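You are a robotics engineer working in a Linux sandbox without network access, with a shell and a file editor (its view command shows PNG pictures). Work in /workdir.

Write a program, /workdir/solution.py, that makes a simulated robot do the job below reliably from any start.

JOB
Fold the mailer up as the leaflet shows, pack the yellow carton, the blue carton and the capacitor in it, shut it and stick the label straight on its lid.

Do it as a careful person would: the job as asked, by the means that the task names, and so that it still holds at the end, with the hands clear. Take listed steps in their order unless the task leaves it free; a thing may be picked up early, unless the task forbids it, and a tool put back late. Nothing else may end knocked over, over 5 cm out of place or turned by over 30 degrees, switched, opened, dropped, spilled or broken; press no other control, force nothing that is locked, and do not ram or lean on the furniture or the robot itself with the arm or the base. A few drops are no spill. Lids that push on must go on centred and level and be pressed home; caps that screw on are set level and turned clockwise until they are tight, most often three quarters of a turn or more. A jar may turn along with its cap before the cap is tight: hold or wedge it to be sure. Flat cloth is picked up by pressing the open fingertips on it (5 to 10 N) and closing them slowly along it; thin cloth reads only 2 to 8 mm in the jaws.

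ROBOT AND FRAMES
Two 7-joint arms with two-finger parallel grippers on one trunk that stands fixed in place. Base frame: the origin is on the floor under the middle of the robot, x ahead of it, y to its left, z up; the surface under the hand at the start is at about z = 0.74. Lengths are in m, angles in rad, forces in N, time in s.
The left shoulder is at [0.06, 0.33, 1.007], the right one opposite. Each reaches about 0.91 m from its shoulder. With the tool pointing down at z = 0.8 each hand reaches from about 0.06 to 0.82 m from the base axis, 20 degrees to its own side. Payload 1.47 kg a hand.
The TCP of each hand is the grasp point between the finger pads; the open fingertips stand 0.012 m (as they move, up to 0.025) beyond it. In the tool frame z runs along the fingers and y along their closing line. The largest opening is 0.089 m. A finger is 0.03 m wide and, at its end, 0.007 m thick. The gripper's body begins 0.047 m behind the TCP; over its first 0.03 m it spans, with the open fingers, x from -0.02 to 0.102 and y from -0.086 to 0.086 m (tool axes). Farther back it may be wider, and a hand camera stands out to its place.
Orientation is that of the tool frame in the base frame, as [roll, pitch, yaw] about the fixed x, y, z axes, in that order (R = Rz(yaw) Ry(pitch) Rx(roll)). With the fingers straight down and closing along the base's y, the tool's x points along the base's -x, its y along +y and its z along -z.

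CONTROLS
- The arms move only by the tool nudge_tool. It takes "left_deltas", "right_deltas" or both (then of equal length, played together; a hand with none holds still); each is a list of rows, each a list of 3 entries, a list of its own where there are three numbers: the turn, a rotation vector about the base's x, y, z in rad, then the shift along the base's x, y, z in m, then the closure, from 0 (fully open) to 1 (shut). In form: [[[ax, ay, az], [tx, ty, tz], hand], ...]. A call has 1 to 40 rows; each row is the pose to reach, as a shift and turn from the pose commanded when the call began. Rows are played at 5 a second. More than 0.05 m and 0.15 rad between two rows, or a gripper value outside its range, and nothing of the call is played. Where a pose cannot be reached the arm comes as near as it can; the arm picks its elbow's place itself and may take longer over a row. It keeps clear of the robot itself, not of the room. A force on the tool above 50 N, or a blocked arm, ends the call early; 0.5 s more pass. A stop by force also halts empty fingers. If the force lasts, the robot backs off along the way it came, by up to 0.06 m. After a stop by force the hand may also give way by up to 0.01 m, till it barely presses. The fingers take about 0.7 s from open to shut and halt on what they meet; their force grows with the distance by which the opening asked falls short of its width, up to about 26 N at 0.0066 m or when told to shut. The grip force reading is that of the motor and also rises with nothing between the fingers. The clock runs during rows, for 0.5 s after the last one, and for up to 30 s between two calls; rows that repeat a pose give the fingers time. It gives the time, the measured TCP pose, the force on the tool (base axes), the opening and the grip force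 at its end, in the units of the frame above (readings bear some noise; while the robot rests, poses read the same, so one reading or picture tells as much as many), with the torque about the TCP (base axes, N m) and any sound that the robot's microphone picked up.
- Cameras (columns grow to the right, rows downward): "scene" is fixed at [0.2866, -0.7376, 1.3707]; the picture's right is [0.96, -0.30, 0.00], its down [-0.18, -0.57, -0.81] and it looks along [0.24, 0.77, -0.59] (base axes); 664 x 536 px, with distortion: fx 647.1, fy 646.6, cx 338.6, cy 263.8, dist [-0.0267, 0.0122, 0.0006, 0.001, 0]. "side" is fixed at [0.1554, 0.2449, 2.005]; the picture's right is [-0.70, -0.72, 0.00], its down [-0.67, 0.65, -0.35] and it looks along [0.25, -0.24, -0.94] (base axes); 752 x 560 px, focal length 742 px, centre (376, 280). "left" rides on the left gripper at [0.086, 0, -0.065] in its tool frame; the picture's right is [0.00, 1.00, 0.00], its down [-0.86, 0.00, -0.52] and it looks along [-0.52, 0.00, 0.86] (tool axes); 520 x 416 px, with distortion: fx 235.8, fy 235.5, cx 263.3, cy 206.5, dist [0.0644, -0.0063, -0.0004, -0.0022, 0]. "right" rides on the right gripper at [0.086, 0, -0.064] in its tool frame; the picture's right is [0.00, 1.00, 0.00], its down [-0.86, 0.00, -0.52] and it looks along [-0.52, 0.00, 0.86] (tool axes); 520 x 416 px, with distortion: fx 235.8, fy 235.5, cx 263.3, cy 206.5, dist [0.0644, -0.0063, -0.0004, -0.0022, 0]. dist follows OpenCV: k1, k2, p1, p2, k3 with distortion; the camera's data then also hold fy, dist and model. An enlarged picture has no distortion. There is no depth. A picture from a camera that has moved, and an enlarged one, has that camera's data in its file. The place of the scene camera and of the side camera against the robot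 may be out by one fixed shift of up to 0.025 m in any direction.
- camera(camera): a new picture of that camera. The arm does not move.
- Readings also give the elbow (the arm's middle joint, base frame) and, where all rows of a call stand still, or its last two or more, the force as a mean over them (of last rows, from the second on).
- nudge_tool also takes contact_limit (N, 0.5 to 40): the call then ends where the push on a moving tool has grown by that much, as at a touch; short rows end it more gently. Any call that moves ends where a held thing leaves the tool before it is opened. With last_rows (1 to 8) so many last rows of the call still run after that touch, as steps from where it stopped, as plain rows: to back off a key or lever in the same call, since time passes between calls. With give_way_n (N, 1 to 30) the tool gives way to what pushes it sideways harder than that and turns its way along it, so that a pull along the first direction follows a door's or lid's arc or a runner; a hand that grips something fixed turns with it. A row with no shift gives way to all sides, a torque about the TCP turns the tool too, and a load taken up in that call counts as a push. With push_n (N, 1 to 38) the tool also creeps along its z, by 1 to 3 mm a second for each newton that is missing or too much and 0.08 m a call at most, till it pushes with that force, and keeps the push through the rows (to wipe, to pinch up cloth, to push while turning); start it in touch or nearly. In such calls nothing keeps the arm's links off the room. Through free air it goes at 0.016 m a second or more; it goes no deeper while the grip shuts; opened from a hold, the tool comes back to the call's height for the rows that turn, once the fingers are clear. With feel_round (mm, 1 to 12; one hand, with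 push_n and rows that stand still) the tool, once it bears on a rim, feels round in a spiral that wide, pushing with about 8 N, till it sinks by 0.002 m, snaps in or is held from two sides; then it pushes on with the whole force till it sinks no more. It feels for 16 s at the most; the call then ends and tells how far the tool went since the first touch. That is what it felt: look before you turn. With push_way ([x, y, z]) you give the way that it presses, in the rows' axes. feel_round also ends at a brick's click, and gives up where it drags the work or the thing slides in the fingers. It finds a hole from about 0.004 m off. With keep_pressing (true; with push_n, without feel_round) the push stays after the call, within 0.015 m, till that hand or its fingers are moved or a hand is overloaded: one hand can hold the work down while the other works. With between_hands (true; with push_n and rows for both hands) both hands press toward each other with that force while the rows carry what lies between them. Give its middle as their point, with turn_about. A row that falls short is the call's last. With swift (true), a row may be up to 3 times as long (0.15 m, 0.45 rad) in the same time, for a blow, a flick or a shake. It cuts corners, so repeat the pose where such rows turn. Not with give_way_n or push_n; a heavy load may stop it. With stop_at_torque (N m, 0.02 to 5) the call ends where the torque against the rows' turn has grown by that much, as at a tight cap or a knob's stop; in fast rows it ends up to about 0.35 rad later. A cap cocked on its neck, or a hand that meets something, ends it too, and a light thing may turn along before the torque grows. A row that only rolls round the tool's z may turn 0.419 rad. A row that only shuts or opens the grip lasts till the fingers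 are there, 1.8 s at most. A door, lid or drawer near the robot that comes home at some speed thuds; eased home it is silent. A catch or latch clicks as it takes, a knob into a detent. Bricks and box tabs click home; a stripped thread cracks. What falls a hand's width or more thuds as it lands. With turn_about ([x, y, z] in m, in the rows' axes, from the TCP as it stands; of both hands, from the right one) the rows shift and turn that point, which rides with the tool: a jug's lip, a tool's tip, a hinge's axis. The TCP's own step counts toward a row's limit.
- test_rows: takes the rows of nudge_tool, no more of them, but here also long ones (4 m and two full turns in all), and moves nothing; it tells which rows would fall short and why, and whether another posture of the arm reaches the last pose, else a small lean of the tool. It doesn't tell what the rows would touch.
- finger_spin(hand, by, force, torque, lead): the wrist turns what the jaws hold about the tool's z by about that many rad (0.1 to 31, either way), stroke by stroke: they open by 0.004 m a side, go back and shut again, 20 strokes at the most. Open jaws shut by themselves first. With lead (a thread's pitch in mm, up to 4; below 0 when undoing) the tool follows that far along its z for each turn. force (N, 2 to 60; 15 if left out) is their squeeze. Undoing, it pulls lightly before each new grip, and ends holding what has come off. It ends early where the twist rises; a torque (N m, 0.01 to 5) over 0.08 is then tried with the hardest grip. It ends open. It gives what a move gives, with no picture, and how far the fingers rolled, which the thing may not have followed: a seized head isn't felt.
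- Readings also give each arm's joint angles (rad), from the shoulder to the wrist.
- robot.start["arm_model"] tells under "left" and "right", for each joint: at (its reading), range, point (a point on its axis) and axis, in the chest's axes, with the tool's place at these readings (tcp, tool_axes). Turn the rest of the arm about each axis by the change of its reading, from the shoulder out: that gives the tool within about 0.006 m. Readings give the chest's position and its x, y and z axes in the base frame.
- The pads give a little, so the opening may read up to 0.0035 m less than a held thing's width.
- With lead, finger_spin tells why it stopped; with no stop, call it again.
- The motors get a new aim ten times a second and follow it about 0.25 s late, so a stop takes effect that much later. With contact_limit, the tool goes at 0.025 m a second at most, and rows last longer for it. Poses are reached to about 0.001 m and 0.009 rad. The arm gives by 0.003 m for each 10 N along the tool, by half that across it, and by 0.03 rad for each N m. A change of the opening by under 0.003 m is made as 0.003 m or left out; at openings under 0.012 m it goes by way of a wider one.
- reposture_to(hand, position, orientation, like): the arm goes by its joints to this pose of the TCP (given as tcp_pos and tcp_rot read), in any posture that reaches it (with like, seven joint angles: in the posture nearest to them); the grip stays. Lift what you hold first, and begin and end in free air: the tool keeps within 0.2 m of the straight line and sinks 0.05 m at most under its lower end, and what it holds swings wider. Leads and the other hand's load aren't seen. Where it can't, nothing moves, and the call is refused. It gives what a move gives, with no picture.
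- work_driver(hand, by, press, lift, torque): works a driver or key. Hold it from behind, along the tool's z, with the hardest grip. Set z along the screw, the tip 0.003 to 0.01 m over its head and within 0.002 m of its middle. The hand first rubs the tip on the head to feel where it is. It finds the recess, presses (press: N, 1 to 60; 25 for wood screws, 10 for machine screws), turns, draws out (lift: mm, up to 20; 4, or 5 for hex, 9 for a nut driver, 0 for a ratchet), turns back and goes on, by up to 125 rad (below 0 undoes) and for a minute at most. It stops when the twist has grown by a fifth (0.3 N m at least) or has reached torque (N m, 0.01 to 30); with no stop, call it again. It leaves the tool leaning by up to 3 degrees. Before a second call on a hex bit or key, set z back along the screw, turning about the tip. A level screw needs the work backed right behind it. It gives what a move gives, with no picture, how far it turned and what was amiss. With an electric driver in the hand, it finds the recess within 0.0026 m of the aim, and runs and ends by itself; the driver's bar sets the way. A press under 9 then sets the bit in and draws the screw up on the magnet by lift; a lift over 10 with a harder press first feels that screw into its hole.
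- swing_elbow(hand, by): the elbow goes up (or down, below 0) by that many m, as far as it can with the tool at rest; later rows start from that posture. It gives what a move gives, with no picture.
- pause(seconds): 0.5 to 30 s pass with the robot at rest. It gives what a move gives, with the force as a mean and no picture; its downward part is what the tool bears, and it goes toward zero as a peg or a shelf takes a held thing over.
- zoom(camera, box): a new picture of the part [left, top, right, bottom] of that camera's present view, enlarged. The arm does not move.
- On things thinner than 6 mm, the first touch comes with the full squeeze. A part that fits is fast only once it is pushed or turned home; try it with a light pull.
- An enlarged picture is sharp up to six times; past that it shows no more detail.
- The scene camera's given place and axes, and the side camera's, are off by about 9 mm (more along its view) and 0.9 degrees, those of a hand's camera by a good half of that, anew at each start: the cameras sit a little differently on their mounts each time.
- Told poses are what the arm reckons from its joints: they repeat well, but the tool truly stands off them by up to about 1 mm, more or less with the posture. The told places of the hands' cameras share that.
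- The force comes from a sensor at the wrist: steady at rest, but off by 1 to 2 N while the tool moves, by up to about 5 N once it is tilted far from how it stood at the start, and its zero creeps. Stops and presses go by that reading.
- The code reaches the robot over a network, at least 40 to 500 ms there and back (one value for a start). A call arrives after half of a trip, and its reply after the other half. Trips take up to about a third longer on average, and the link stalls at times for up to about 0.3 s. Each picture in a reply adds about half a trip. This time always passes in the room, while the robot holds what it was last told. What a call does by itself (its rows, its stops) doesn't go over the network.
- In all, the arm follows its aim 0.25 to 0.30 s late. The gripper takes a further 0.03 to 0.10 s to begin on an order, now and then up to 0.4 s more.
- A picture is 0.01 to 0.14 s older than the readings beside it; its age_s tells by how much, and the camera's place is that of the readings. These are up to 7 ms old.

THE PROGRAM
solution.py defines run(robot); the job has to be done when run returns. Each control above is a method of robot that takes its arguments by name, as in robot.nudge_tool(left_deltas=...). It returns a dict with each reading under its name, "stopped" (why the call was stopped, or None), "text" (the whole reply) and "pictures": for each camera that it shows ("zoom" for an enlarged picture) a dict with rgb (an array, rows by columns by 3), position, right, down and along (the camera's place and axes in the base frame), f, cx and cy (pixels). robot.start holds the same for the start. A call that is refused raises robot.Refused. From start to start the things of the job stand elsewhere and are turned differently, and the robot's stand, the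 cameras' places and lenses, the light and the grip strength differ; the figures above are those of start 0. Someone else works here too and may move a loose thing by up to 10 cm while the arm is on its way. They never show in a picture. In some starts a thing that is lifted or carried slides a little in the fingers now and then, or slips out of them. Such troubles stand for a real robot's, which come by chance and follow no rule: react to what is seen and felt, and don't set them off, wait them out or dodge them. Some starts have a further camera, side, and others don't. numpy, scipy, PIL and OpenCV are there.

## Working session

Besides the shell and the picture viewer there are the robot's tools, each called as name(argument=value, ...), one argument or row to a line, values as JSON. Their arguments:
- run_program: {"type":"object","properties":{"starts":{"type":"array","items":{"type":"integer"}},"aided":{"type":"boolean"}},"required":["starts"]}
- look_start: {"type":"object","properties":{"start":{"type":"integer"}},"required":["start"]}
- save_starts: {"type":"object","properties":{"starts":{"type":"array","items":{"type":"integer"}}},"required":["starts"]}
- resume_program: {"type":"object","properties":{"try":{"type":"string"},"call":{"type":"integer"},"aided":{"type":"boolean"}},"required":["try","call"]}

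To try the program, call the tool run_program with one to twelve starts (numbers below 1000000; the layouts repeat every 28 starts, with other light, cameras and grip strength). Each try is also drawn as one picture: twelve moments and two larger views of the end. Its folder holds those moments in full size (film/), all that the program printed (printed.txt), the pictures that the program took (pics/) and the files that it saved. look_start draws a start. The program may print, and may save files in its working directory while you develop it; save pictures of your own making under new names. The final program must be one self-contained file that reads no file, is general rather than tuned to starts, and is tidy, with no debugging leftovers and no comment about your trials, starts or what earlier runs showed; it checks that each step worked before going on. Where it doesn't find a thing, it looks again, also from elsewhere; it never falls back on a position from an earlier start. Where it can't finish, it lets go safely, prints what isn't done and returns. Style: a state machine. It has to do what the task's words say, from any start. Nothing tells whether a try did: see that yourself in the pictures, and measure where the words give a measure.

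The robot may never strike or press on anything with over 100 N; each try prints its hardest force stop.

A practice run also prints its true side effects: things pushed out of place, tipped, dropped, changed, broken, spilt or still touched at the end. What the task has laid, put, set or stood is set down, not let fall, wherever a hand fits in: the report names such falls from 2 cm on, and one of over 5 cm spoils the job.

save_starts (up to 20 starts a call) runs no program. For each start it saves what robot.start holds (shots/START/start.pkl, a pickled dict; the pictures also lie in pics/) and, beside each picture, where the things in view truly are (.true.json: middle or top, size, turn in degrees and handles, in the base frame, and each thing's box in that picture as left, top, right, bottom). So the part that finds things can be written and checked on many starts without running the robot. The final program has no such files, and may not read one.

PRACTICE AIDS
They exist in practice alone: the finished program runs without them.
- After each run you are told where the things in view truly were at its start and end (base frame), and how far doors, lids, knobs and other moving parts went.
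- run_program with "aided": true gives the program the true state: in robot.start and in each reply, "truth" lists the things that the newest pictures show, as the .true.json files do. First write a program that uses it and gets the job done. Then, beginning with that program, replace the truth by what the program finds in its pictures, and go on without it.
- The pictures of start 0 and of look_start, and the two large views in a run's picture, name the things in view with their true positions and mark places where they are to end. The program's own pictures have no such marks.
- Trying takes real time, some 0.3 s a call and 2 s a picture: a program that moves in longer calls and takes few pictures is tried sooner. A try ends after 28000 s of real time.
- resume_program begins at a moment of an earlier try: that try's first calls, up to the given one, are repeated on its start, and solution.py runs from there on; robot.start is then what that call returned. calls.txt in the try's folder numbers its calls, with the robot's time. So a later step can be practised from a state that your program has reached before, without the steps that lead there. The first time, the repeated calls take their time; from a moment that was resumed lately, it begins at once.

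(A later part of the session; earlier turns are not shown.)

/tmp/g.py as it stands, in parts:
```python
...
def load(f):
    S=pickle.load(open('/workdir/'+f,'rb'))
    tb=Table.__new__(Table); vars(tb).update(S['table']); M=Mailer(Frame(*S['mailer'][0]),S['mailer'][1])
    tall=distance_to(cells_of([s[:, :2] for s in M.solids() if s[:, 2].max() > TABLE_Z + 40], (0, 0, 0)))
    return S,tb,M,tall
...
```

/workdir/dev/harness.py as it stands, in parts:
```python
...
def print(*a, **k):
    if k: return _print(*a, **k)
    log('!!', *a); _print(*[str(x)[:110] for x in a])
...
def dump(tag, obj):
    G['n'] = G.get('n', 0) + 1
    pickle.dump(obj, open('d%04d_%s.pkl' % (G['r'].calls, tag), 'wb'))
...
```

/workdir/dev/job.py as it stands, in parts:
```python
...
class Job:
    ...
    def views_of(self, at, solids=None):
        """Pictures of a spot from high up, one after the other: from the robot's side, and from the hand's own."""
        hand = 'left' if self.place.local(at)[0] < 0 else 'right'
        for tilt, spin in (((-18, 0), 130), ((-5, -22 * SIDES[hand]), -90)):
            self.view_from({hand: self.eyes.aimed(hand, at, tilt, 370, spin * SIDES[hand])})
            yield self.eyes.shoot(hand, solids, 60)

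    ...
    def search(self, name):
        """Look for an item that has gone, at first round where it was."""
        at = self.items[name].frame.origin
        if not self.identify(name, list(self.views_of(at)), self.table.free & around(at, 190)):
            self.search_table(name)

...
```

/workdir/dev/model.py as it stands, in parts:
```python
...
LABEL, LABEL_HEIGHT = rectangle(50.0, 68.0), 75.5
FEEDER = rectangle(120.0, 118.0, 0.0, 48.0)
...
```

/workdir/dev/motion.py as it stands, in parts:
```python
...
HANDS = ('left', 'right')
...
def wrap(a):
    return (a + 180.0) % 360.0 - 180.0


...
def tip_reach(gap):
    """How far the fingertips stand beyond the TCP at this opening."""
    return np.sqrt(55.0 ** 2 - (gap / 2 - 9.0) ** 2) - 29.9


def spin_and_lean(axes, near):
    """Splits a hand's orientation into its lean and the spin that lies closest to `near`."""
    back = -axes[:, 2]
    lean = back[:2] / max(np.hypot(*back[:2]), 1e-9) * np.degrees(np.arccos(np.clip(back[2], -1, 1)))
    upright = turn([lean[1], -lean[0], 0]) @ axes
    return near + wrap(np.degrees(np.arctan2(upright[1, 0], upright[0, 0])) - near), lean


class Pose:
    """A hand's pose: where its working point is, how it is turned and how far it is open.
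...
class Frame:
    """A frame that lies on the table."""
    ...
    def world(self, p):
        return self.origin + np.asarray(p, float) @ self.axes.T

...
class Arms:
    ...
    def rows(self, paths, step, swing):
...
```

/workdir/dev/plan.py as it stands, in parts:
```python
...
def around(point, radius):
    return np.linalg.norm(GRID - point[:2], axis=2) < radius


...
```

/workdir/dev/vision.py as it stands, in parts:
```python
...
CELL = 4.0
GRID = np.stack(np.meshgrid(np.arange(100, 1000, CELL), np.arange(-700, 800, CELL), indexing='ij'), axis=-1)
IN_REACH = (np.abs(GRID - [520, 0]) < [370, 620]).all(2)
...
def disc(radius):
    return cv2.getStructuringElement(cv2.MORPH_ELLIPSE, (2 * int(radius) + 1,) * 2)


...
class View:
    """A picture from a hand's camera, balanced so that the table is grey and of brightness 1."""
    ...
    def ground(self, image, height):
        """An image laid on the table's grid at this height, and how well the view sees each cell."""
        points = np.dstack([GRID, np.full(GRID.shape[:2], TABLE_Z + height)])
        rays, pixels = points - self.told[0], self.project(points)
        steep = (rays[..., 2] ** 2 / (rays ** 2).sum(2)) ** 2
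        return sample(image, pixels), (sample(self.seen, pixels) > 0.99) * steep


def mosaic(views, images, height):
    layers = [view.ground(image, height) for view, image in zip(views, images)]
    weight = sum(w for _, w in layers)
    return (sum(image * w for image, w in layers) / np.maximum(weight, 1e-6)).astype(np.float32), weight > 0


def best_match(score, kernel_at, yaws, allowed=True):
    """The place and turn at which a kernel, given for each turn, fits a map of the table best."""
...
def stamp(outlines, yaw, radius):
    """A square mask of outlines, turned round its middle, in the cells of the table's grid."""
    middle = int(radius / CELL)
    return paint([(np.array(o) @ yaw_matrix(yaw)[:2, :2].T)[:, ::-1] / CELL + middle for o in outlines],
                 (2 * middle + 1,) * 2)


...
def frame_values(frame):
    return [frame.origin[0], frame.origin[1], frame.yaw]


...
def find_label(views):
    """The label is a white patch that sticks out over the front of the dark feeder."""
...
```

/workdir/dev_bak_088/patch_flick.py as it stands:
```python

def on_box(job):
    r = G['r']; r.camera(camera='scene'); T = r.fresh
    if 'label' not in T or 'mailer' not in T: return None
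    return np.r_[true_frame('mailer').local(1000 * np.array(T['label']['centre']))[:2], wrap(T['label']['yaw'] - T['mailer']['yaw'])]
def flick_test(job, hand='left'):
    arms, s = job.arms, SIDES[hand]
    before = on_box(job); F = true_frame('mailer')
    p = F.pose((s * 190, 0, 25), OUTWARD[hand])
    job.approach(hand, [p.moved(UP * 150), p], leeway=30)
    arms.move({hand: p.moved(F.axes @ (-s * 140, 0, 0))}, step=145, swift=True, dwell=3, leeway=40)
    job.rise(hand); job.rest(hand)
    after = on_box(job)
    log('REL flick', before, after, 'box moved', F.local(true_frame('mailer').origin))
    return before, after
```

```bash
cd /workdir && cat dev/patch_flick.py; sed -n 1,147p dev/harness.py | head -150; ls runs/112_start180 | head -30
```

```text
def on_box(job, u):
    r = G['r']; F = job.mailer.frame
    job.view_from({'left': job.eyes.aimed('left', F.world((u, 0, 60)), (0, 0), 330, OUTWARD['left'] + F.yaw)})
    r.camera(camera='left'); T = r.fresh
    if 'label' not in T or 'mailer lid' not in T: return list(T)
    return np.r_[1000 * (np.array(T['label']['centre']) - T['mailer lid']['centre']) @ F.axes, wrap(T['label']['yaw'] - F.yaw), F.local(1000 * np.array(T['mailer lid']['centre']))[0]]
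def flick_test(job):
    arms, F = job.arms, job.mailer.frame
    before = on_box(job, 0)
    p = F.pose((-190, 0, 25), OUTWARD['left'])
    job.approach('left', [p.moved(UP * 150), p], leeway=30)
    arms.move({'left': p.moved(F.axes @ (140, 0, 0))}, step=145, swift=True, dwell=3, leeway=40)
    arms.move({'left': arms.aim['left'].moved(F.axes @ (-20, 0, 10))}, leeway=40)
    job.rise('left')
    log('REL flick', before, on_box(job, 50)); job.rest('left')
_insp = Job.inspect
def inspect(self):
    _insp(self)
    try: flick_test(self)
    except Exception: log('REL failed', traceback.format_exc())
Job.inspect = inspect


# ================================================================ development harness (not part of the final program)
import pickle, time, os, sys, traceback
from PIL import Image
LOG = open('log.txt', 'w')
def fmt(x):
    if isinstance(x, np.ndarray): return '[' + ','.join('%.1f' % v for v in x.ravel()).replace('.0', '') + ']'
    return '%.2f' % x if isinstance(x, (float, np.floating)) else str(x)
def log(*a): print(*map(fmt, a), file=LOG, flush=True)
_print = print
def print(*a, **k):
    if k: return _print(*a, **k)
    log('!!', *a); _print(*[str(x)[:110] for x in a])
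NAMES = {'front wall': 'front', 'back wall': 'back', 'tuck flap': 'tuck', 'outer wall': 'outer', 'wall top': 'top', 'inner wall': 'inner', 'lid wing': 'wing'}
def true_name(n):
    n = n[7:]
    for k, v in NAMES.items(): n = n.replace(k, v)
    return n
def short(n): return n.replace('left ', 'L').replace('right ', 'R').replace('front ear', 'fe').replace('back ear', 'be').replace('front', 'F').replace('back', 'B').replace('outer', 'out').replace('inner', 'in').replace('wing', 'w')
class Proxy:
    def __init__(s, robot): s._r = robot; s.calls = 0; s.T = {}; s.fresh = {}; s.time = 0; s.shots = []; s.take(robot.start)
    def take(s, z):
        s.time = z.get('time', s.time); s.fresh = {t['name']: t for t in z.get('truth', [])}; s.T.update(s.fresh)
    def __getattr__(s, k):
        f = getattr(s._r, k)
        if k in ('start', 'Refused'): return f
        def g(**kw):
            s.calls += 1; z = s.last = f(**kw); s.take(z); return z
        return g
G = {}
def true_frame(n):
    t = G['r'].T.get(n)
    return t and Frame(1000 * t['centre'][0], 1000 * t['centre'][1], t['yaw'])
def true_angles(T): return {true_name(n): t['now'] for n, t in T.items() if 'now' in t}
def off(F, n, m=360):
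    t = true_frame(n)
    return np.r_[t.local(F.origin)[:2], (F.yaw - t.yaw + m / 2) % m - m / 2] if t else ''
def dump(tag, obj):
    G['n'] = G.get('n', 0) + 1
    pickle.dump(obj, open('d%04d_%s.pkl' % (G['r'].calls, tag), 'wb'))
_shoot = Eyes.shoot
def shoot(self, hand, solids=None, margin=30.0):
    r = G['r']; zoom = r._r.zoom; got = {}
    v = _shoot(self, hand, solids, margin)
    return v
_init = View.__init__
def vinit(self, shot, hand, poses, error):
    self.raw = ({k: shot[k] for k in ('position', 'right', 'down', 'along', 'f', 'cx', 'cy')}, cv2.imencode('.jpg', shot['rgb'], [1, 97])[1], hand, {h: vars(p) for h, p in poses.items()})
    _init(self, shot, hand, poses, error)
View.__init__ = vinit
def raw(views): return [(*v.raw, v.error) for v in views]
_fm = fit_mailer
def fit_mailer(views, mailer, slack, creases=()):
    t0 = time.process_time(); seen, fit = _fm(views, mailer, slack, creases); T = G['r'].T; A = true_angles(T)
    dump('mailer', dict(views=raw(views), frame=frame_values(mailer.frame), angles=mailer.angles, slack=slack, creases=creases, T=T))
    show = [n for n in creases if creases[n] > 5 or abs(seen.angles[n] - A.get(n, seen.angles[n])) > 5]
    log('  look', G['r'].calls, ''.join(v.hand[0] for v in views), 'sup', fit.support, 'err', off(seen.frame, 'mailer'), *['%s=%.0f/%.0f' % (short(n), seen.angles[n], A.get(n, np.nan)) for n in show], 'moved', np.r_[mailer.frame.local(seen.frame.origin)[:2], wrap(seen.frame.yaw - mailer.frame.yaw)])
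    return seen, fit
_fi = fit_item
def fit_item(views, name, item, slack):
    seen, fit = _fi(views, name, item, slack)
    dump('item', dict(views=raw(views), name=name, frame=frame_values(item.frame) + [item.frame.origin[2]], size=item.size, slack=slack, T=G['r'].T))
    log('  item', G['r'].calls, name[:4], 'sup', fit.support, 'err', off(seen.frame, name, 90 if name[0] == 'b' else 180))
    return seen, fit
_fl = fit_laid_label
def fit_laid_label(view, place, raised):
    fit = _fl(view, place, raised); t = true_frame('label')
    dump('laid', dict(views=raw([view]), frame=frame_values(place) + [place.origin[2]], raised=raised, T=G['r'].T))
    log('  laid', G['r'].calls, 'sup', fit.support, fit.values, 'true', np.r_[place.local(t.origin)[:2], wrap(t.yaw - place.yaw)] if t else '')
    return fit
_cal = calibrate
def calibrate(views, mailer):
    b, E, fit = _cal(views, mailer); dump('survey', dict(views=raw(views), T=G['r'].T)); log('  cal sup', fit.support, 'err', off(b.frame, 'mailer'), *E.values())
    return b, E, fit
_att = Arms.attempt
def attempt(self, paths, *a, **k):
    out = _att(self, paths, *a, **k); r = self.reply; job = G['job']
    F = job.mailer.frame if job.mailer else job.place
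    notes = [l[:170] for l in r['text'].split('\n') if 'heard' in l]
    where = [f.name for f in traceback.extract_stack() if f.name not in ('attempt', 'move', 'run', 'enter', 'enter2', '<module>', 'travel', 'approach', '<lambda>')][-1]
    line = [G['r'].calls, 't%.0f' % r['time'], where]
    for h in HANDS:
        if h in paths or h in self.bearing:
            line += [h[0], F.local(self.measured(h).about(self.aim[h].point).at), self.force(h) @ F.axes, 'g%.1f' % self.gap(h), 'J' + fmt(np.round(np.degrees(r[h + '_joint angles'])))]
    A = true_angles(G['r'].fresh); last = G.setdefault('A', {})
    ch = {n: v for n, v in A.items() if abs(v - last.get(n, 0)) >= 2}; last.update(ch)
    line += ['|'] + ['%s=%.0f' % (short(n), v) for n, v in ch.items()]
    if 'mailer' in G['r'].fresh:
        e = -off(F, 'mailer')
        if np.abs(e).max() > 1.5: line += ['M', e]
    if 'label' in G['r'].fresh and 'label' in where:
        t = G['r'].fresh['label']; line += ['LAB', F.local(1000 * np.array(t['centre'])), 'yaw%.0f' % (t['yaw'] - F.yaw), 'tilt', t.get('tilt')]
    bad = out[0] or any('short' in n for n in notes)
    log('  *' if bad else '  .', *line, (out[0] or '').replace('out of reach, approached as far as the arm can','').replace('; the commanded pose is now the measured one','')[:150], *notes)
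    return out
Arms.attempt = attempt
_rp = Arms.reposture
def reposture(self, hand, pose, elbow=0):
    q0 = self.reply[hand + '_joint angles']; t0 = G['r'].time; _rp(self, hand, pose, elbow)
    log('  . repo', G['r'].calls, hand[0], elbow, np.round(np.degrees(q0)), np.round(np.degrees(self.reply[hand + '_joint angles'])), '%.1fs' % (G['r'].time - t0))
Arms.reposture = reposture
_ms = Arms.misses
def misses(self, hand, poses):
    n = _ms(self, hand, poses); t = G['r'].last['text']
    where = [f.name for f in traceback.extract_stack() if f.name not in ('misses', 'approach')][-1]
    if n or 'every' not in t: log('  reach', G['r'].calls, where, n, t.replace('\n', ' ').replace('(1 is at the shoulder)', '').replace('would fall short', '')[:200])
    return n
Arms.misses = misses
def pack_state(job):
    P = lambda p: vars(p)
    FV = lambda f: [*frame_values(f), f.origin[2]]
    return dict(aim={h: P(p) for h, p in job.arms.aim.items()}, bearing=job.arms.bearing, reply={k: v for k, v in job.arms.reply.items() if k != 'pictures'},
                eyes=(job.eyes.errors, job.eyes.mounts), place=FV(job.place), mailer=job.mailer and (FV(job.mailer.frame), job.mailer.angles), table=job.table and vars(job.table),
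                label=job.label and (FV(job.label.frame), job.label.size), items={n: (FV(i.frame), i.size) for n, i in job.items.items()}, hold=job.hold, calls=G['r'].calls, T=G['r'].T,
                extra={k: v for k, v in vars(job).items() if isinstance(v, (bool, int, float, str, set, list))})
def unpack_state(S, robot):
    job = Job.__new__(Job); job.robot = robot; job.working = (); job.unsure = False; job.aside = {}; vars(job).update(S['extra'])
    a = job.arms = Arms.__new__(Arms); a.robot = robot; a.reply = S['reply']; a.bearing = S['bearing']; a.clicks = 0; a.aim = {h: Pose(**p) for h, p in S['aim'].items()}
    e = job.eyes = Eyes.__new__(Eyes); e.robot = robot; e.arms = a; e.errors, e.mounts = S['eyes']
    job.place = Frame(*S['place']); job.mailer = S['mailer'] and Mailer(Frame(*S['mailer'][0]), S['mailer'][1]); job.hold = S['hold']
    job.table = None
    if S['table']: job.table = Table.__new__(Table); vars(job.table).update(S['table'])
    job.label = S['label'] and Item(Frame(*S['label'][0]), S['label'][1]); job.items = {n: Item(Frame(*f), z) for n, (f, z) in S['items'].items()}
    robot.calls = S['calls']; robot.T = {**S['T'], **robot.T}
    return job
class Halt(BaseException): pass
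_enter = Job.enter
def enter2(self, state):
    pickle.dump(pack_state(self), open('state_%s_%d.pkl' % (state.replace(' ', '_'), G['r'].calls), 'wb'))
    log('==', state, 'call', G['r'].calls, 't%.0f' % G['r'].time, 'real%.0f' % (time.time() - G['t0']), 'J', *[np.round(np.degrees(self.arms.reply[h + '_joint angles'])) for h in HANDS], *(['place', np.array(frame_values(self.place)), 'edge', self.table.edge] if state == 'align' else []))
    if state == STOP: raise Halt
    _enter(self, state)
Job.enter = enter2
_wd = Job.withdraw
def withdraw(self):
    G['fails'] = G.get('fails', 0) + 1
    if G['fails'] > MAXFAIL: raise Halt
    _wd(self)
Job.withdraw = withdraw
def run(robot):
    r = G['r'] = Proxy(robot); G['t0'] = time.time()
    job = G['job'] = unpack_state(pickle.loads(RESUME), r) if RESUME else Job(r)
    try: job.run(FIRST)
    except Halt: pass
    except Exception: log(traceback.format_exc()); _print(traceback.format_exc()[-500:])
    log('== end call', r.calls, 't%.0f' % r.time, 'real%.0f' % (time.time() - G['t0']))
calls.txt
d0013_item.pkl
d0013_survey.pkl
d0015_item.pkl
d0017_item.pkl
d0023_item.pkl
d0036_item.pkl
d0047_item.pkl
d0063_mailer.pkl
d0071_mailer.pkl
d0079_mailer.pkl
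d0099_mailer.pkl
d0114_mailer.pkl
d0121_mailer.pkl
d0136_mailer.pkl
d0143_mailer.pkl
d0157_mailer.pkl
d0168_mailer.pkl
d0182_mailer.pkl
d0195_mailer.pkl
d0218_mailer.pkl
d0225_mailer.pkl
d0235_mailer.pkl
d0257_mailer.pkl
d0264_item.pkl
d0281_item.pkl
d0286_item.pkl
d0301_item.pkl
d0307_item.pkl
d0318_item.pkl
```

```bash
cd /workdir && grep -a -E "stick_label|aim_label|laid|smooth" runs/112_start180/log.txt | sed -E 's/ J\[[^]]*\]//g' | cut -c1-260; echo; grep -a -E "^  \*.*(stick_label|back_out|bear|ease)" runs/112_start*/log.txt | sed -E 's/ J\[[^]]*\]//g' | awk -F: '{print}' | grep -a -E " (4|5)[0-9][0-9] t" | cut -c1-330 | head -20
```

```text
  . 431 t1113 aim_label r [20.1,-22.2,146.6] [0.2,-0.1,0.7] g0.3 | LAB [19.6,-9.1,135] yaw-0 tilt 47 
  . 432 t1116 aim_label r [20.1,-22.3,70.8] [0.2,0,0.8] g0.3 | LAB [19.4,-5.9,65] yaw-0 tilt 15 
  laid 434 sup 1.00 [0.6,-4.3,-0.3,13.2] true [-0.6,-5.9,-0.2]
  . 435 t1124 aim_label r [20.1,-22.5,121.5] [0.3,-0.1,0.5] g0.3 | LAB [19.6,-9.1,111] yaw-0 tilt 47 
  . 436 t1125 aim_label r [19.3,-17.7,146.7] [0.2,-0.1,0.6] g0.3 | LAB [18.7,-4.7,135] yaw1 tilt 47 
  . 437 t1129 aim_label r [19.5,-17.6,70.9] [0.3,-0.1,0.7] g0.3 | LAB [18.8,-0.6,65] yaw1 tilt 15 
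  laid 439 sup 1.00 [-0.2,0.1,0.3,17] true [-1.2,-0.6,0.8]
  . 440 t1136 stick_label r [19.7,-17.9,74.3] [0.3,-0.3,0.5] g0.3 | LAB [18.5,-1.6,68] yaw1 tilt 18 
  . 444 t1147 stick_label l [20.3,21.4,61.6] [-0.1,-0.6,6.1] g0.0 r [19.2,-17.3,79.4] [0.3,-0.1,0.7] g9.9 | LAB [18.3,-2.5,65] yaw1 tilt 24 
  . 445 t1149 stick_label l [20.3,21.4,61.6] [-0.2,-0.7,6.2] g0.0 r [19.5,-21.6,79.6] [0,0,0.6] g9.9 | LAB [19.2,-2.8,64] yaw1 tilt 18 
  . 447 t1152 stick_label l [20.4,23.2,70.7] [0.6,0.6,-0.8] g0.0 | LAB [18.5,-1.6,65] yaw1 tilt 17 
  . 448 t1155 stick_label r [19.4,-46,79.9] [0.3,-0.1,0.7] g9.9 | LAB [19,-3.7,60] yaw1 tilt 3 
  . 449 t1157 stick_label r [19.7,-52.3,86.1] [0.2,-0.2,0.6] g0.0 | LAB [19,-3.7,60] yaw1 tilt 3 
  . 450 t1159 stick_label l [20.2,22.9,64.2] [0.8,0.5,-0.4] g0.0 | LAB [19,-3.7,60] yaw1 tilt 3 
  . 452 t1163 stick_label l [19.4,21.8,61.5] [-0.4,-1.8,8.8] g0.0 r [19.7,-18,68.6] [-0,-0.1,0.9] g0.0 | LAB [19,-3.7,60] yaw1 tilt 3 
  . 459 t1178 stick_label r [19.6,-117.3,211.5] [0.5,-0.1,0.6] g0.0 | LAB [19,-3.7,60] yaw1 tilt 3 
== smooth call 460 t1181 real1515 J [60,-47,-46,132,-32,85,133] [35,6,-7,100,1,74,102]
  laid 462 sup 1.00 [-0.4,-3.1,0.4,30.5] true [-1,-3.7,0.8]
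  . 464 t1190 smooth_label l [9.6,23.9,168.7] [0.2,0.7,-1] g0.0 | LAB [19,-3.7,60] yaw1 tilt 3 
  . 466 t1204 smooth_label l [30,-30.1,68.7] [0.5,1.1,-0.7] g0.0 | M [1.6,1,-0.2] LAB [21.7,-1.4,60] yaw1 tilt 3 
  laid 474 sup 1.00 [0.3,-3.3,0.4,30.3] true [-0.7,-3.7,0.7]
```

```bash
cd /workdir; cat runs/113_start198/pics/452_zoom.json | head -40 | tr -d '\n ' | cut -c1-600
```

```text
{"position":[0.4869,0.0672,1.0521],"right":[0.9989,0.0458,0.0016],"down":[0.0446,-0.9803,0.1927],"along":[0.0104,-0.1924,-0.9813],"f":543.4,"cx":263.2,"cy":319.3,"age_s":0.106}
```

```bash
cd /workdir && cat > /tmp/pj.py <<'E'
exec(open('/workdir/dev/offline.py').read().split("if __name__")[0])
import json
from PIL import Image
d='/workdir/runs/113_start198/'
c=json.load(open(d+'pics/000_scene.json')); print({k:v for k,v in c.items()})
im=Image.open(d+'film/10_931s.png').convert('RGB'); a=np.array(im)
cols=np.nonzero(a.max((0,2))>10)[0]; x0,x1=cols[0],cols[-1]+1; print(x0,x1,Image.open(d+'pics/000_scene.png').size)
W,H=Image.open(d+'pics/000_scene.png').size
S=6
big=np.array(im.crop((x0,0,x1,400)).resize((W*S,H*S),Image.BICUBIC))
R=np.array([c[k] for k in('right','down','along')]).T
def pj(P):
    p=(np.array(P)/1000-c['position'])@R
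    return (np.array([c['cx'],c['cy']])+c['f']*p[:,:2]/p[:,2:])*S
F=Frame(488,83,-87)
lid=pj(F.world([(-81,-50,60),(81,-50,60),(81,50,60),(-81,50,60)]))
cv2.polylines(big,[lid.astype(np.int32)],True,(255,0,0),1)
for v,col in((0,(0,255,0)),(17,(0,0,255))):
    cv2.polylines(big,[pj(F.world([(20+x,v+y,60) for x,y in((-25,-34),(25,-34),(25,34),(-25,34))])).astype(np.int32)],True,col,1)
m=lid.mean(0).astype(int)
Image.fromarray(big[m[1]-350:m[1]+350,m[0]-450:m[0]+450]).save('/workdir/v/f198b.png')
E
python3 /tmp/pj.py
```

```text
{'position': [0.3137, 0.5634, 1.5547], 'right': [-0.8674, -0.4976, 0.0], 'down': [-0.3981, 0.6939, -0.6], 'along': [0.2986, -0.5204, -0.8], 'f': 475.4, 'cx': 338.6, 'cy': 263.8, 'fy': 474.9, 'dist': [-0.0267, 0.0122, 0.0006, 0.001, 0], 'model': 'radial', 'age_s': 0.102}
72 568 (664, 536)
```

View /workdir/v/f198b.png

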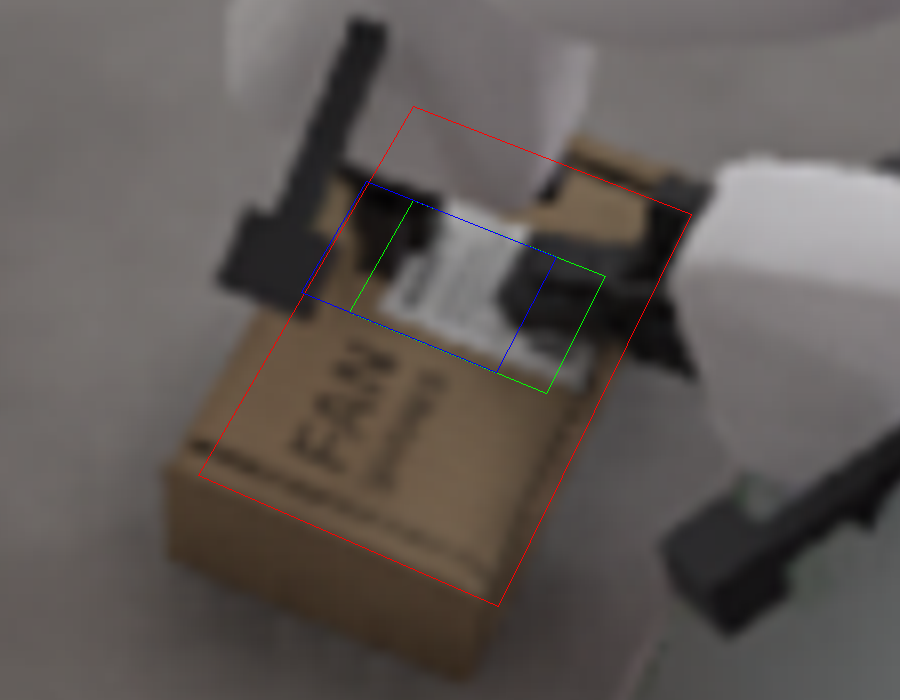

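```bash
cd /workdir && for d in runs/112_start*; do echo -n "${d: -3}: "; grep -a -E "^  [.*] [0-9]+ t[0-9]+ stick_label" $d/log.txt | head -7 | sed -E 's/ J\[[^]]*\]//g' | python3 -c "
import sys,re
for l in sys.stdin:
    m=re.search(r'LAB \[([^]]*)\] yaw(\S+) tilt (\S+)',l); r=re.search(r' r \[([^]]*)\] \[([^]]*)\]',l)
    print(('r'+r.group(1).split(',')[1]+' F'+r.group(2).split(',')[1] if r else 'L'), (m.group(1).split(',')[1]+'/'+m.group(3)) if m else '-', '*' if l[2]=='*' else '', end='| ')
print()"; done; ls -d runs/10[0-9]* runs/11*_start179 2>/dev/null | tr '\n' ' '; grep -a REL runs/106*/log.txt runs/102*/log.txt runs/111*/log.txt | cut -c1-200 | head -60
```

```text
180: r-17.9 F-0.3 -1.6/18 | r-17.3 F-0.1 -2.5/24 | r-21.6 F0 -2.8/18 | L -1.6/17 | r-46 F-0.1 -3.7/3 | r-52.3 F-0.2 -3.7/3 | L -3.7/3 | 
181: r-22.3 F-0.2 -0.9/19 | r-21.7 F-0.1 -1.9/20 | r-26.4 F0.1 -1.9/16 | L -1.9/15 | r-50.4 F0 -1.9/3 | r-56.5 F-0.1 -1.9/3 | L -1.9/3 | 
182: r-21.8 F-0.7 -1.1/18 | r-21.5 F-0.9 -2.1/19 | r-26.1 F-0.3 -3/15 | L -2.1/15 | r-50 F-0.6 -3/3 | r-55.7 F-0.7 -3/3 | L -3/3 | 
183: r-21.6 F0.3 -1/18 | r-21.1 F0.3 -2/20 | r-25.9 F0.3 -3/14 | L -2/15 | r-50.3 F0.2 -3/3 | r-56.1 F0.3 -3/3 | L -3/3 | 
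184: r-21.1 F0.6 -0.4/18 | r-20.5 F0.7 -1.4/19 | r-25.7 F0.8 -1.4/15 | L -1.4/15 | r-49.5 F0.7 -1.4/3 | r-55.3 F0.8 -1.4/3 | L -1.4/3 | 
185: r-22.2 F1.4 -0.3/18 | r-21.3 F1.4 -1.3/19 | r-26.1 F1.7 -2.3/15 | L -1.3/15 | r-50.2 F1.6 -1.5/3 | r-56.3 F1.6 -1.5/3 | L -1.5/3 | 
186: r-22 F1.6 -4.2/17 | r-21.6 F1.5 -4.2/20 | r-26.4 F1.5 -4.2/15 | L -4.2/15 | r-50.6 F1.7 -4.2/3 | r-56.1 F1.5 -4.2/3 | L -4.2/3 | 
187: r-21.4 F-0.5 -0.1/20 | r-20.7 F-0.3 -1.2/21 | r-25 F-0.4 -1.2/16 | L -1.2/17 | r-49.2 F-0.1 -1.2/3 | r-54.8 F-0.2 -1.2/3 | L -1.2/3 | 
188: r-22.4 F-0.5 -0.5/18 | r-21.8 F-0.1 -1.5/18 | r-27 F0.1 -1.5/14 | L -1.5/14 | r-50.8 F-0.2 -1.5/3 | r-56.6 F-0.3 -1.5/3 | L -1.5/3 | 
189: r-21.9 F1.1 -3.9/19 | r-21.5 F1.4 -5.1/21 | r-26.7 F1.1 -5.1/16 | L -4.1/16 | r-50.4 F1.5 -5.1/3 | r-55.8 F1.3 -5.1/3 | L -5.1/3 | 
190: r-21.7 F0.2 -1.6/18 | r-20.7 F-0.3 -2.6/20 | r-25.8 F-0.1 -2.6/15 | L -2.6/15 | r-49.6 F0.2 -2.6/2 | r-55.3 F-0.1 -2.6/2 | L -2.6/2 | 
191: r-22.3 F-1.9 0.4/16 | r-21.9 F-1.9 0.4/16 | r-26.1 F-1.7 -0.6/12 | L 0.4/12 | r-50.3 F-1.5 0.4/3 | r-56.4 F-1.6 0.4/3 | L 0.4/3 | 
runs/100_start179 runs/101_start179 runs/102_start179 runs/103_start179 runs/104_start179 runs/105_start179 runs/106_start179 runs/107_start179 runs/108_start179 runs/109_start179 runs/110_start179 runs/111_start179 runs/106_start179/log.txt:REL withdrawn -5 label on box [21,-0.5,61] tilts 10 0
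runs/106_start179/log.txt:REL left off label on box [21.1,0.5,61] tilts 9 0
runs/106_start179/log.txt:REL withdrawn -5 label on box [21.1,0.5,62] tilts 13 0
runs/106_start179/log.txt:REL withdrawn -5 label on box [21.1,0.5,64] tilts 17 0
runs/106_start179/log.txt:REL withdrawn -8 label on box [21.1,0.5,59] tilts 2 0
runs/106_start179/log.txt:REL withdrawn -11 label on box [21.1,0.5,59] tilts 2 0
runs/106_start179/log.txt:REL withdrawn -14 label on box [21.1,0.5,59] tilts 2 0
runs/106_start179/log.txt:REL withdrawn -17 label on box [21.1,0.5,59] tilts 2 0
runs/106_start179/log.txt:REL withdrawn -25 label on box [21.1,0.5,59] tilts 2 0
runs/106_start179/log.txt:REL left alone label on box [21.1,0.5,59] tilts 2 0
runs/106_start179/log.txt:REL lifted label on box [21.2,2.5,58] tilts 3 1
runs/106_start179/log.txt:REL tilted label on box [22.1,-17.1,57.6] tilts 56 54
runs/102_start179/log.txt:REL start label on box [20.9,-1.5,61] tilts 10 0
runs/102_start179/log.txt:REL withdrawn -5 label on box [21,-0.5,61] tilts 11 0
runs/102_start179/log.txt:REL withdrawn -8 label on box [20.9,-1.5,61] tilts 8 0
runs/102_start179/log.txt:REL withdrawn -11 label on box [20.9,-1.5,59] tilts 3 0
runs/102_start179/log.txt:REL withdrawn -14 label on box [20.9,-1.5,59] tilts 3 0
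runs/102_start179/log.txt:REL withdrawn -17 label on box [20.9,-1.5,59] tilts 3 0
runs/102_start179/log.txt:REL withdrawn -20 label on box [20.9,-1.5,59] tilts 3 0
runs/102_start179/log.txt:REL withdrawn -30 label on box [20.9,-1.5,59] tilts 3 0
runs/102_start179/log.txt:REL left alone label on box [20.9,-1.5,59] tilts 3 0
runs/102_start179/log.txt:REL lifted label on box [20.9,-0.4,59] tilts 3 1
runs/102_start179/log.txt:REL tilted label on box [21.7,-1.3,57.9] tilts 56 54
runs/111_start179/log.txt:REL flick None None box moved [0,0,0]
runs/111_start179/log.txt:REL flick None None box moved [0,0,0]
```

```bash
cd /workdir
cat > dev/frompics.py <<'E'
exec(open('/workdir/dev/offline.py').read().split("if __name__")[0])
import json,glob
from PIL import Image
def load(f):
    c=json.load(open(f[:-4]+'.json')); c['rgb']=np.array(Image.open(f).convert('RGB')); return c
def pose_of(c,gap=0.0):
    M=np.array([[0,1,0],[-0.857,0,-0.516],[-0.516,0,0.857]]).T
    A=np.array([c[k] for k in('right','down','along')]).T@M.T
    A=Rotation.from_matrix(A).as_matrix()
    tcp=1000*np.array(c['position'])-A@[86,0,-64.5]
    return Pose(tcp+A[:,2]*tip_reach(gap),*spin_and_lean(A,0),gap)
def survey_views(d,first=0):
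    fs=sorted(glob.glob(d+'/pics/*_zoom.png'))[first:first+4]; C=[load(f) for f in fs]; V=[]
    for a,b in((C[0],C[1]),(C[2],C[3])):
        P=dict(zip(HANDS,(pose_of(a),pose_of(b))))
        V+=[View(c,h,P,np.zeros(6)) for c,h in zip((a,b),HANDS)]
    return V
E
cat > /tmp/t197.py <<'E'
exec(open('/workdir/dev/frompics.py').read())
V=survey_views('/workdir/runs/113_start197'); print(HANDS,[v.told[0].round() for v in V])
s,l=find_label(V); print(s,frame_values(l.frame))
b,k=mosaic(V,[v.bright for v in V],LABEL_HEIGHT)
im=np.clip(b*120,0,255).astype(np.uint8)
lay=[np.clip(v.ground(v.bright,LABEL_HEIGHT)[0]*(v.ground(v.bright,LABEL_HEIGHT)[1]>0)*120,0,255).astype(np.uint8) for v in V if v.hand=='right']
cv2.imwrite('/workdir/v/m197.png',cv2.resize(np.vstack([x[::-1,::-1] for x in [im]+lay]),None,fx=1.6,fy=1.6))
E
python3 /tmp/t197.py; sed -n 92,111p dev/model.py; ls runs/*/d00*_survey.pkl | wc -l; ls -d runs/088* runs/113* | wc -l
```

```text
('left', 'right') [array([ 264.,  200., 1188.]), array([ 262., -199., 1188.]), array([ 460.,  200., 1144.]), array([ 459., -200., 1143.])]
0.5971577 [np.float64(444.0), np.float64(-304.0), 84.0]
    def solids(self):
        return [self.frame.world(SLABS[name] @ axes.T + shift)
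                for name, (axes, shift) in panel_placements(self.angles).items()]


# ---------------------------------------------------------------- the other things
ITEMS = {'yellow carton': (58.0, 36.0, 18.0), 'blue carton': (40.0, 40.0, 17.0), 'capacitor': (47.0, 30.0, 19.0)}
LABEL, LABEL_HEIGHT = rectangle(50.0, 68.0), 75.5
FEEDER = rectangle(120.0, 118.0, 0.0, 48.0)
PACK_LEAN = 10.0


class Item:
    """A cuboid; its size is the extent along its frame's axes."""

    def __init__(self, frame, size):
        self.frame, self.size = frame, size

    def solids(self):
        return [self.frame.world(prism(rectangle(*self.size[:2]), self.size[2]))]
101
24
```

View /workdir/v/m197.png

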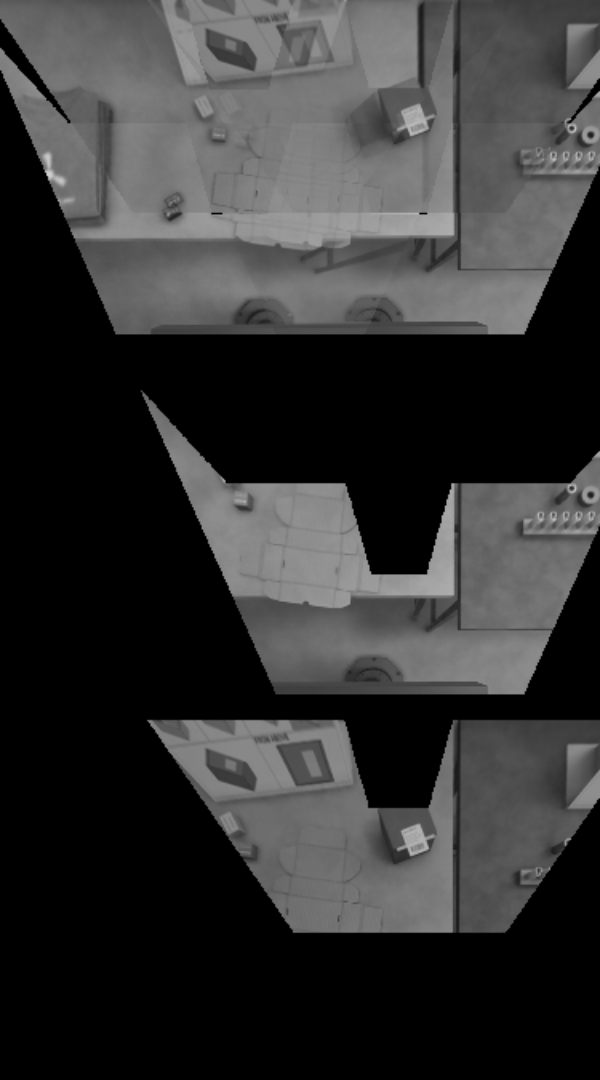

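```bash
cd /workdir && cat > /tmp/tk.py <<'E'
exec(open('/workdir/dev/frompics.py').read())
from multiprocessing import Pool
cv2.setNumThreads(1)
truth={}
jobs=[]
for f in sorted(glob.glob('/workdir/runs/*/d00*_survey.pkl')):
    n=int(f.split('_start')[1].split('/')[0]); jobs.append((n,f))
for n,f in jobs:
    if n%28 not in truth:
        T=pickle.load(open(f,'rb'))['T']
        if 'label' in T: truth[n%28]=(1000*np.array(T['label']['centre'][:2]),T['label']['yaw'])
for d in sorted(glob.glob('/workdir/runs/088_start*')+glob.glob('/workdir/runs/113_start*')): jobs.append((int(d.split('_start')[1]),d))
def K(kind):
    def kernel(yaw):
        label = stamp([LABEL], yaw, 140); near=cv2.dilate(label, disc(2))
        body=stamp([FEEDER], yaw, 140); feeder = body * (1 - near)
        ring=(cv2.dilate(label, disc(7))-near)*(1-body)
        n=lambda m:m/m.sum()
        return n(label)-(1-kind)*n(feeder)-kind*n(ring)
    return kernel
def work(j):
    n,f=j
    if n%28 not in truth: return None
    if f.endswith('.pkl'):
        V=views_of(pickle.load(open(f,'rb'))['views'])[:-2]
    else: V=survey_views(f)
    p,yaw=truth[n%28]; near=around(np.r_[p,0],50); out=[]
    b,known=mosaic(V,[v.bright for v in V],LABEL_HEIGHT)
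    c=np.where(known,np.clip(b,0.6,1.5)-1,0).astype(np.float32)
    for kind in (0,0.35,0.5,0.65):
        st,ft=best_match(c,K(kind),range(-180,180,8),near); sf,ff=best_match(c,K(kind),range(-180,180,8),~near&IN_REACH)
        out.append((st,sf,np.linalg.norm(ft.origin[:2]-p),abs(wrap(ft.yaw-yaw))))
    return n,out
with Pool(8) as P: R=[r for r in P.map(work,jobs) if r]
pickle.dump(R,open('/tmp/tk.pkl','wb')); print(len(R),len(truth))
A=np.array([r[1] for r in R]); N=np.array([r[0] for r in R])
for k,kind in enumerate((0,.35,.5,.65)):
    m=A[:,k,0]-A[:,k,1]; o=np.argsort(m)[:6]
    print(kind,'true min/med',A[:,k,0].min().round(2),np.median(A[:,k,0]).round(2),'false max/med',A[:,k,1].max().round(2),np.median(A[:,k,1]).round(2),'worst',[(int(N[i]),round(m[i],2)) for i in o],'err',A[:,k,2:].max(0).round(0))
E
nproc; time python3 /tmp/tk.py 2>&1 | sed 's/np.float64//g'; grep -n "def around" -A4 dev/plan.py
```

```text
2
125 28
0 true min/med 0.5 0.63 false max/med 0.63 0.48 worst [(182, (-0.04)), (14, (-0.02)), (179, (-0.02)), (197, (-0.01)), (116, (-0.01)), (15, (-0.0))] err [ 17. 168.]
0.35 true min/med 0.45 0.6 false max/med 0.55 0.41 worst [(197, (0.01)), (182, (0.01)), (14, (0.04)), (100, (0.04)), (70, (0.05)), (44, (0.05))] err [ 16. 180.]
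0.5 true min/med 0.45 0.6 false max/med 0.54 0.4 worst [(197, (0.03)), (182, (0.03)), (100, (0.04)), (201, (0.04)), (187, (0.06)), (14, (0.06))] err [ 18. 180.]
0.65 true min/med 0.47 0.61 false max/med 0.6 0.42 worst [(201, (-0.0)), (182, (0.01)), (100, (0.02)), (197, (0.02)), (14, (0.02)), (70, (0.03))] err [ 13. 180.]
37:def around(point, radius):
38-    return np.linalg.norm(GRID - point[:2], axis=2) < radius
39-
40-
41-def distance_to(cells):
real	2m28.809s
user	4m49.484s
sys	0m2.293s
```

```bash
cd /workdir && python3 - <<'E'
s=open('/tmp/tk.py').read()
a=s.index('def K(kind)')
s=s[:a]+'''
def work(j):
    n,f=j
    V=views_of(pickle.load(open(f,'rb'))['views'])[:-2] if f.endswith('.pkl') else survey_views(f)
    return n,truth[n%28],[mosaic(V,[getattr(v,k) for v in V],LABEL_HEIGHT) for k in ('bright','warm','green')]
with Pool(2) as P: R=P.map(work,jobs)
pickle.dump(R,open('/tmp/mos.pkl','wb'))
'''
open('/tmp/tk0.py','w').write(s)
E
time python3 /tmp/tk0.py; cat > /tmp/tk1.py <<'E'
exec(open('/workdir/dev/frompics.py').read())
R=pickle.load(open('/tmp/mos.pkl','rb')); rows=[]
for n,(p,yaw),((b,k),(w,_),(g,_)) in R:
    F=Frame(*p,yaw); c=lambda uv:tuple(np.round((F.world((*uv,0))[:2]-GRID[0,0])/CELL).astype(int))
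    f=lambda im,pts:np.mean([im[c(q)] for q in pts])
    fe=[(-40,30),(40,30),(-30,60),(30,60),(0,70)]; la=[(x,y) for x in(-15,0,15) for y in(-20,0,20)]
    rows.append([f(b,la),f(w,la),f(g,la),f(b,fe),f(w,fe),f(g,fe)])
print(np.percentile(rows,[0,5,50,95,100],axis=0).round(2))
def kernel(yaw):
    label = stamp([LABEL], yaw, 140); near=cv2.dilate(label, disc(2))
    body=stamp([FEEDER], yaw, 140); feeder = body * (1 - near)
    ring=(cv2.dilate(label, disc(7))-near)*(1-body); n=lambda m:m/m.sum()
    return n(label)-.5*n(feeder)-.5*n(ring)
tiles=[]
for n,(p,yaw),((b,k),(w,_),(g,_)) in R:
    if n in (197,182,100,201,187,14,70,179) and n not in [t[0] for t in tiles]:
        c=np.where(k,np.clip(b,0.6,1.5)-1,0).astype(np.float32)
        s,ff=best_match(c,kernel,range(-180,180,8),~around(np.r_[p,0],50)&IN_REACH)
        im=np.clip(np.dstack([b*np.exp(-w/2-g/6),b*np.exp(g/3),b*np.exp(w/2-g/6)])*130,0,255).astype(np.uint8)
        for o in (LABEL,FEEDER):
            q=(ff.world(np.c_[np.array(o),np.zeros(4)])[:,:2]-GRID[0,0])/CELL
            cv2.polylines(im,[q[:,::-1].astype(np.int32)],True,(0,0,255),1)
        tiles.append((n,im[::-1,::-1]))
print([t[0] for t in tiles]); T=[t[1] for t in tiles]
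cv2.imwrite('/workdir/v/false.png',np.vstack([np.hstack(T[:4]),np.hstack(T[4:8])]))
E
python3 /tmp/tk1.py
```

```text
[[ 1.31 -0.11 -0.01  0.66 -0.16 -0.03]
 [ 1.35 -0.08 -0.01  0.69 -0.15 -0.03]
 [ 1.46 -0.04  0.01  0.74 -0.13 -0.01]
 [ 1.61 -0.    0.04  0.83 -0.11  0.  ]
 [ 1.75  0.02  0.07  0.86 -0.1   0.01]]
[14, 70, 100, 182, 187, 179, 197, 201]
real	0m11.012s
user	0m20.003s
sys	0m1.123s
```

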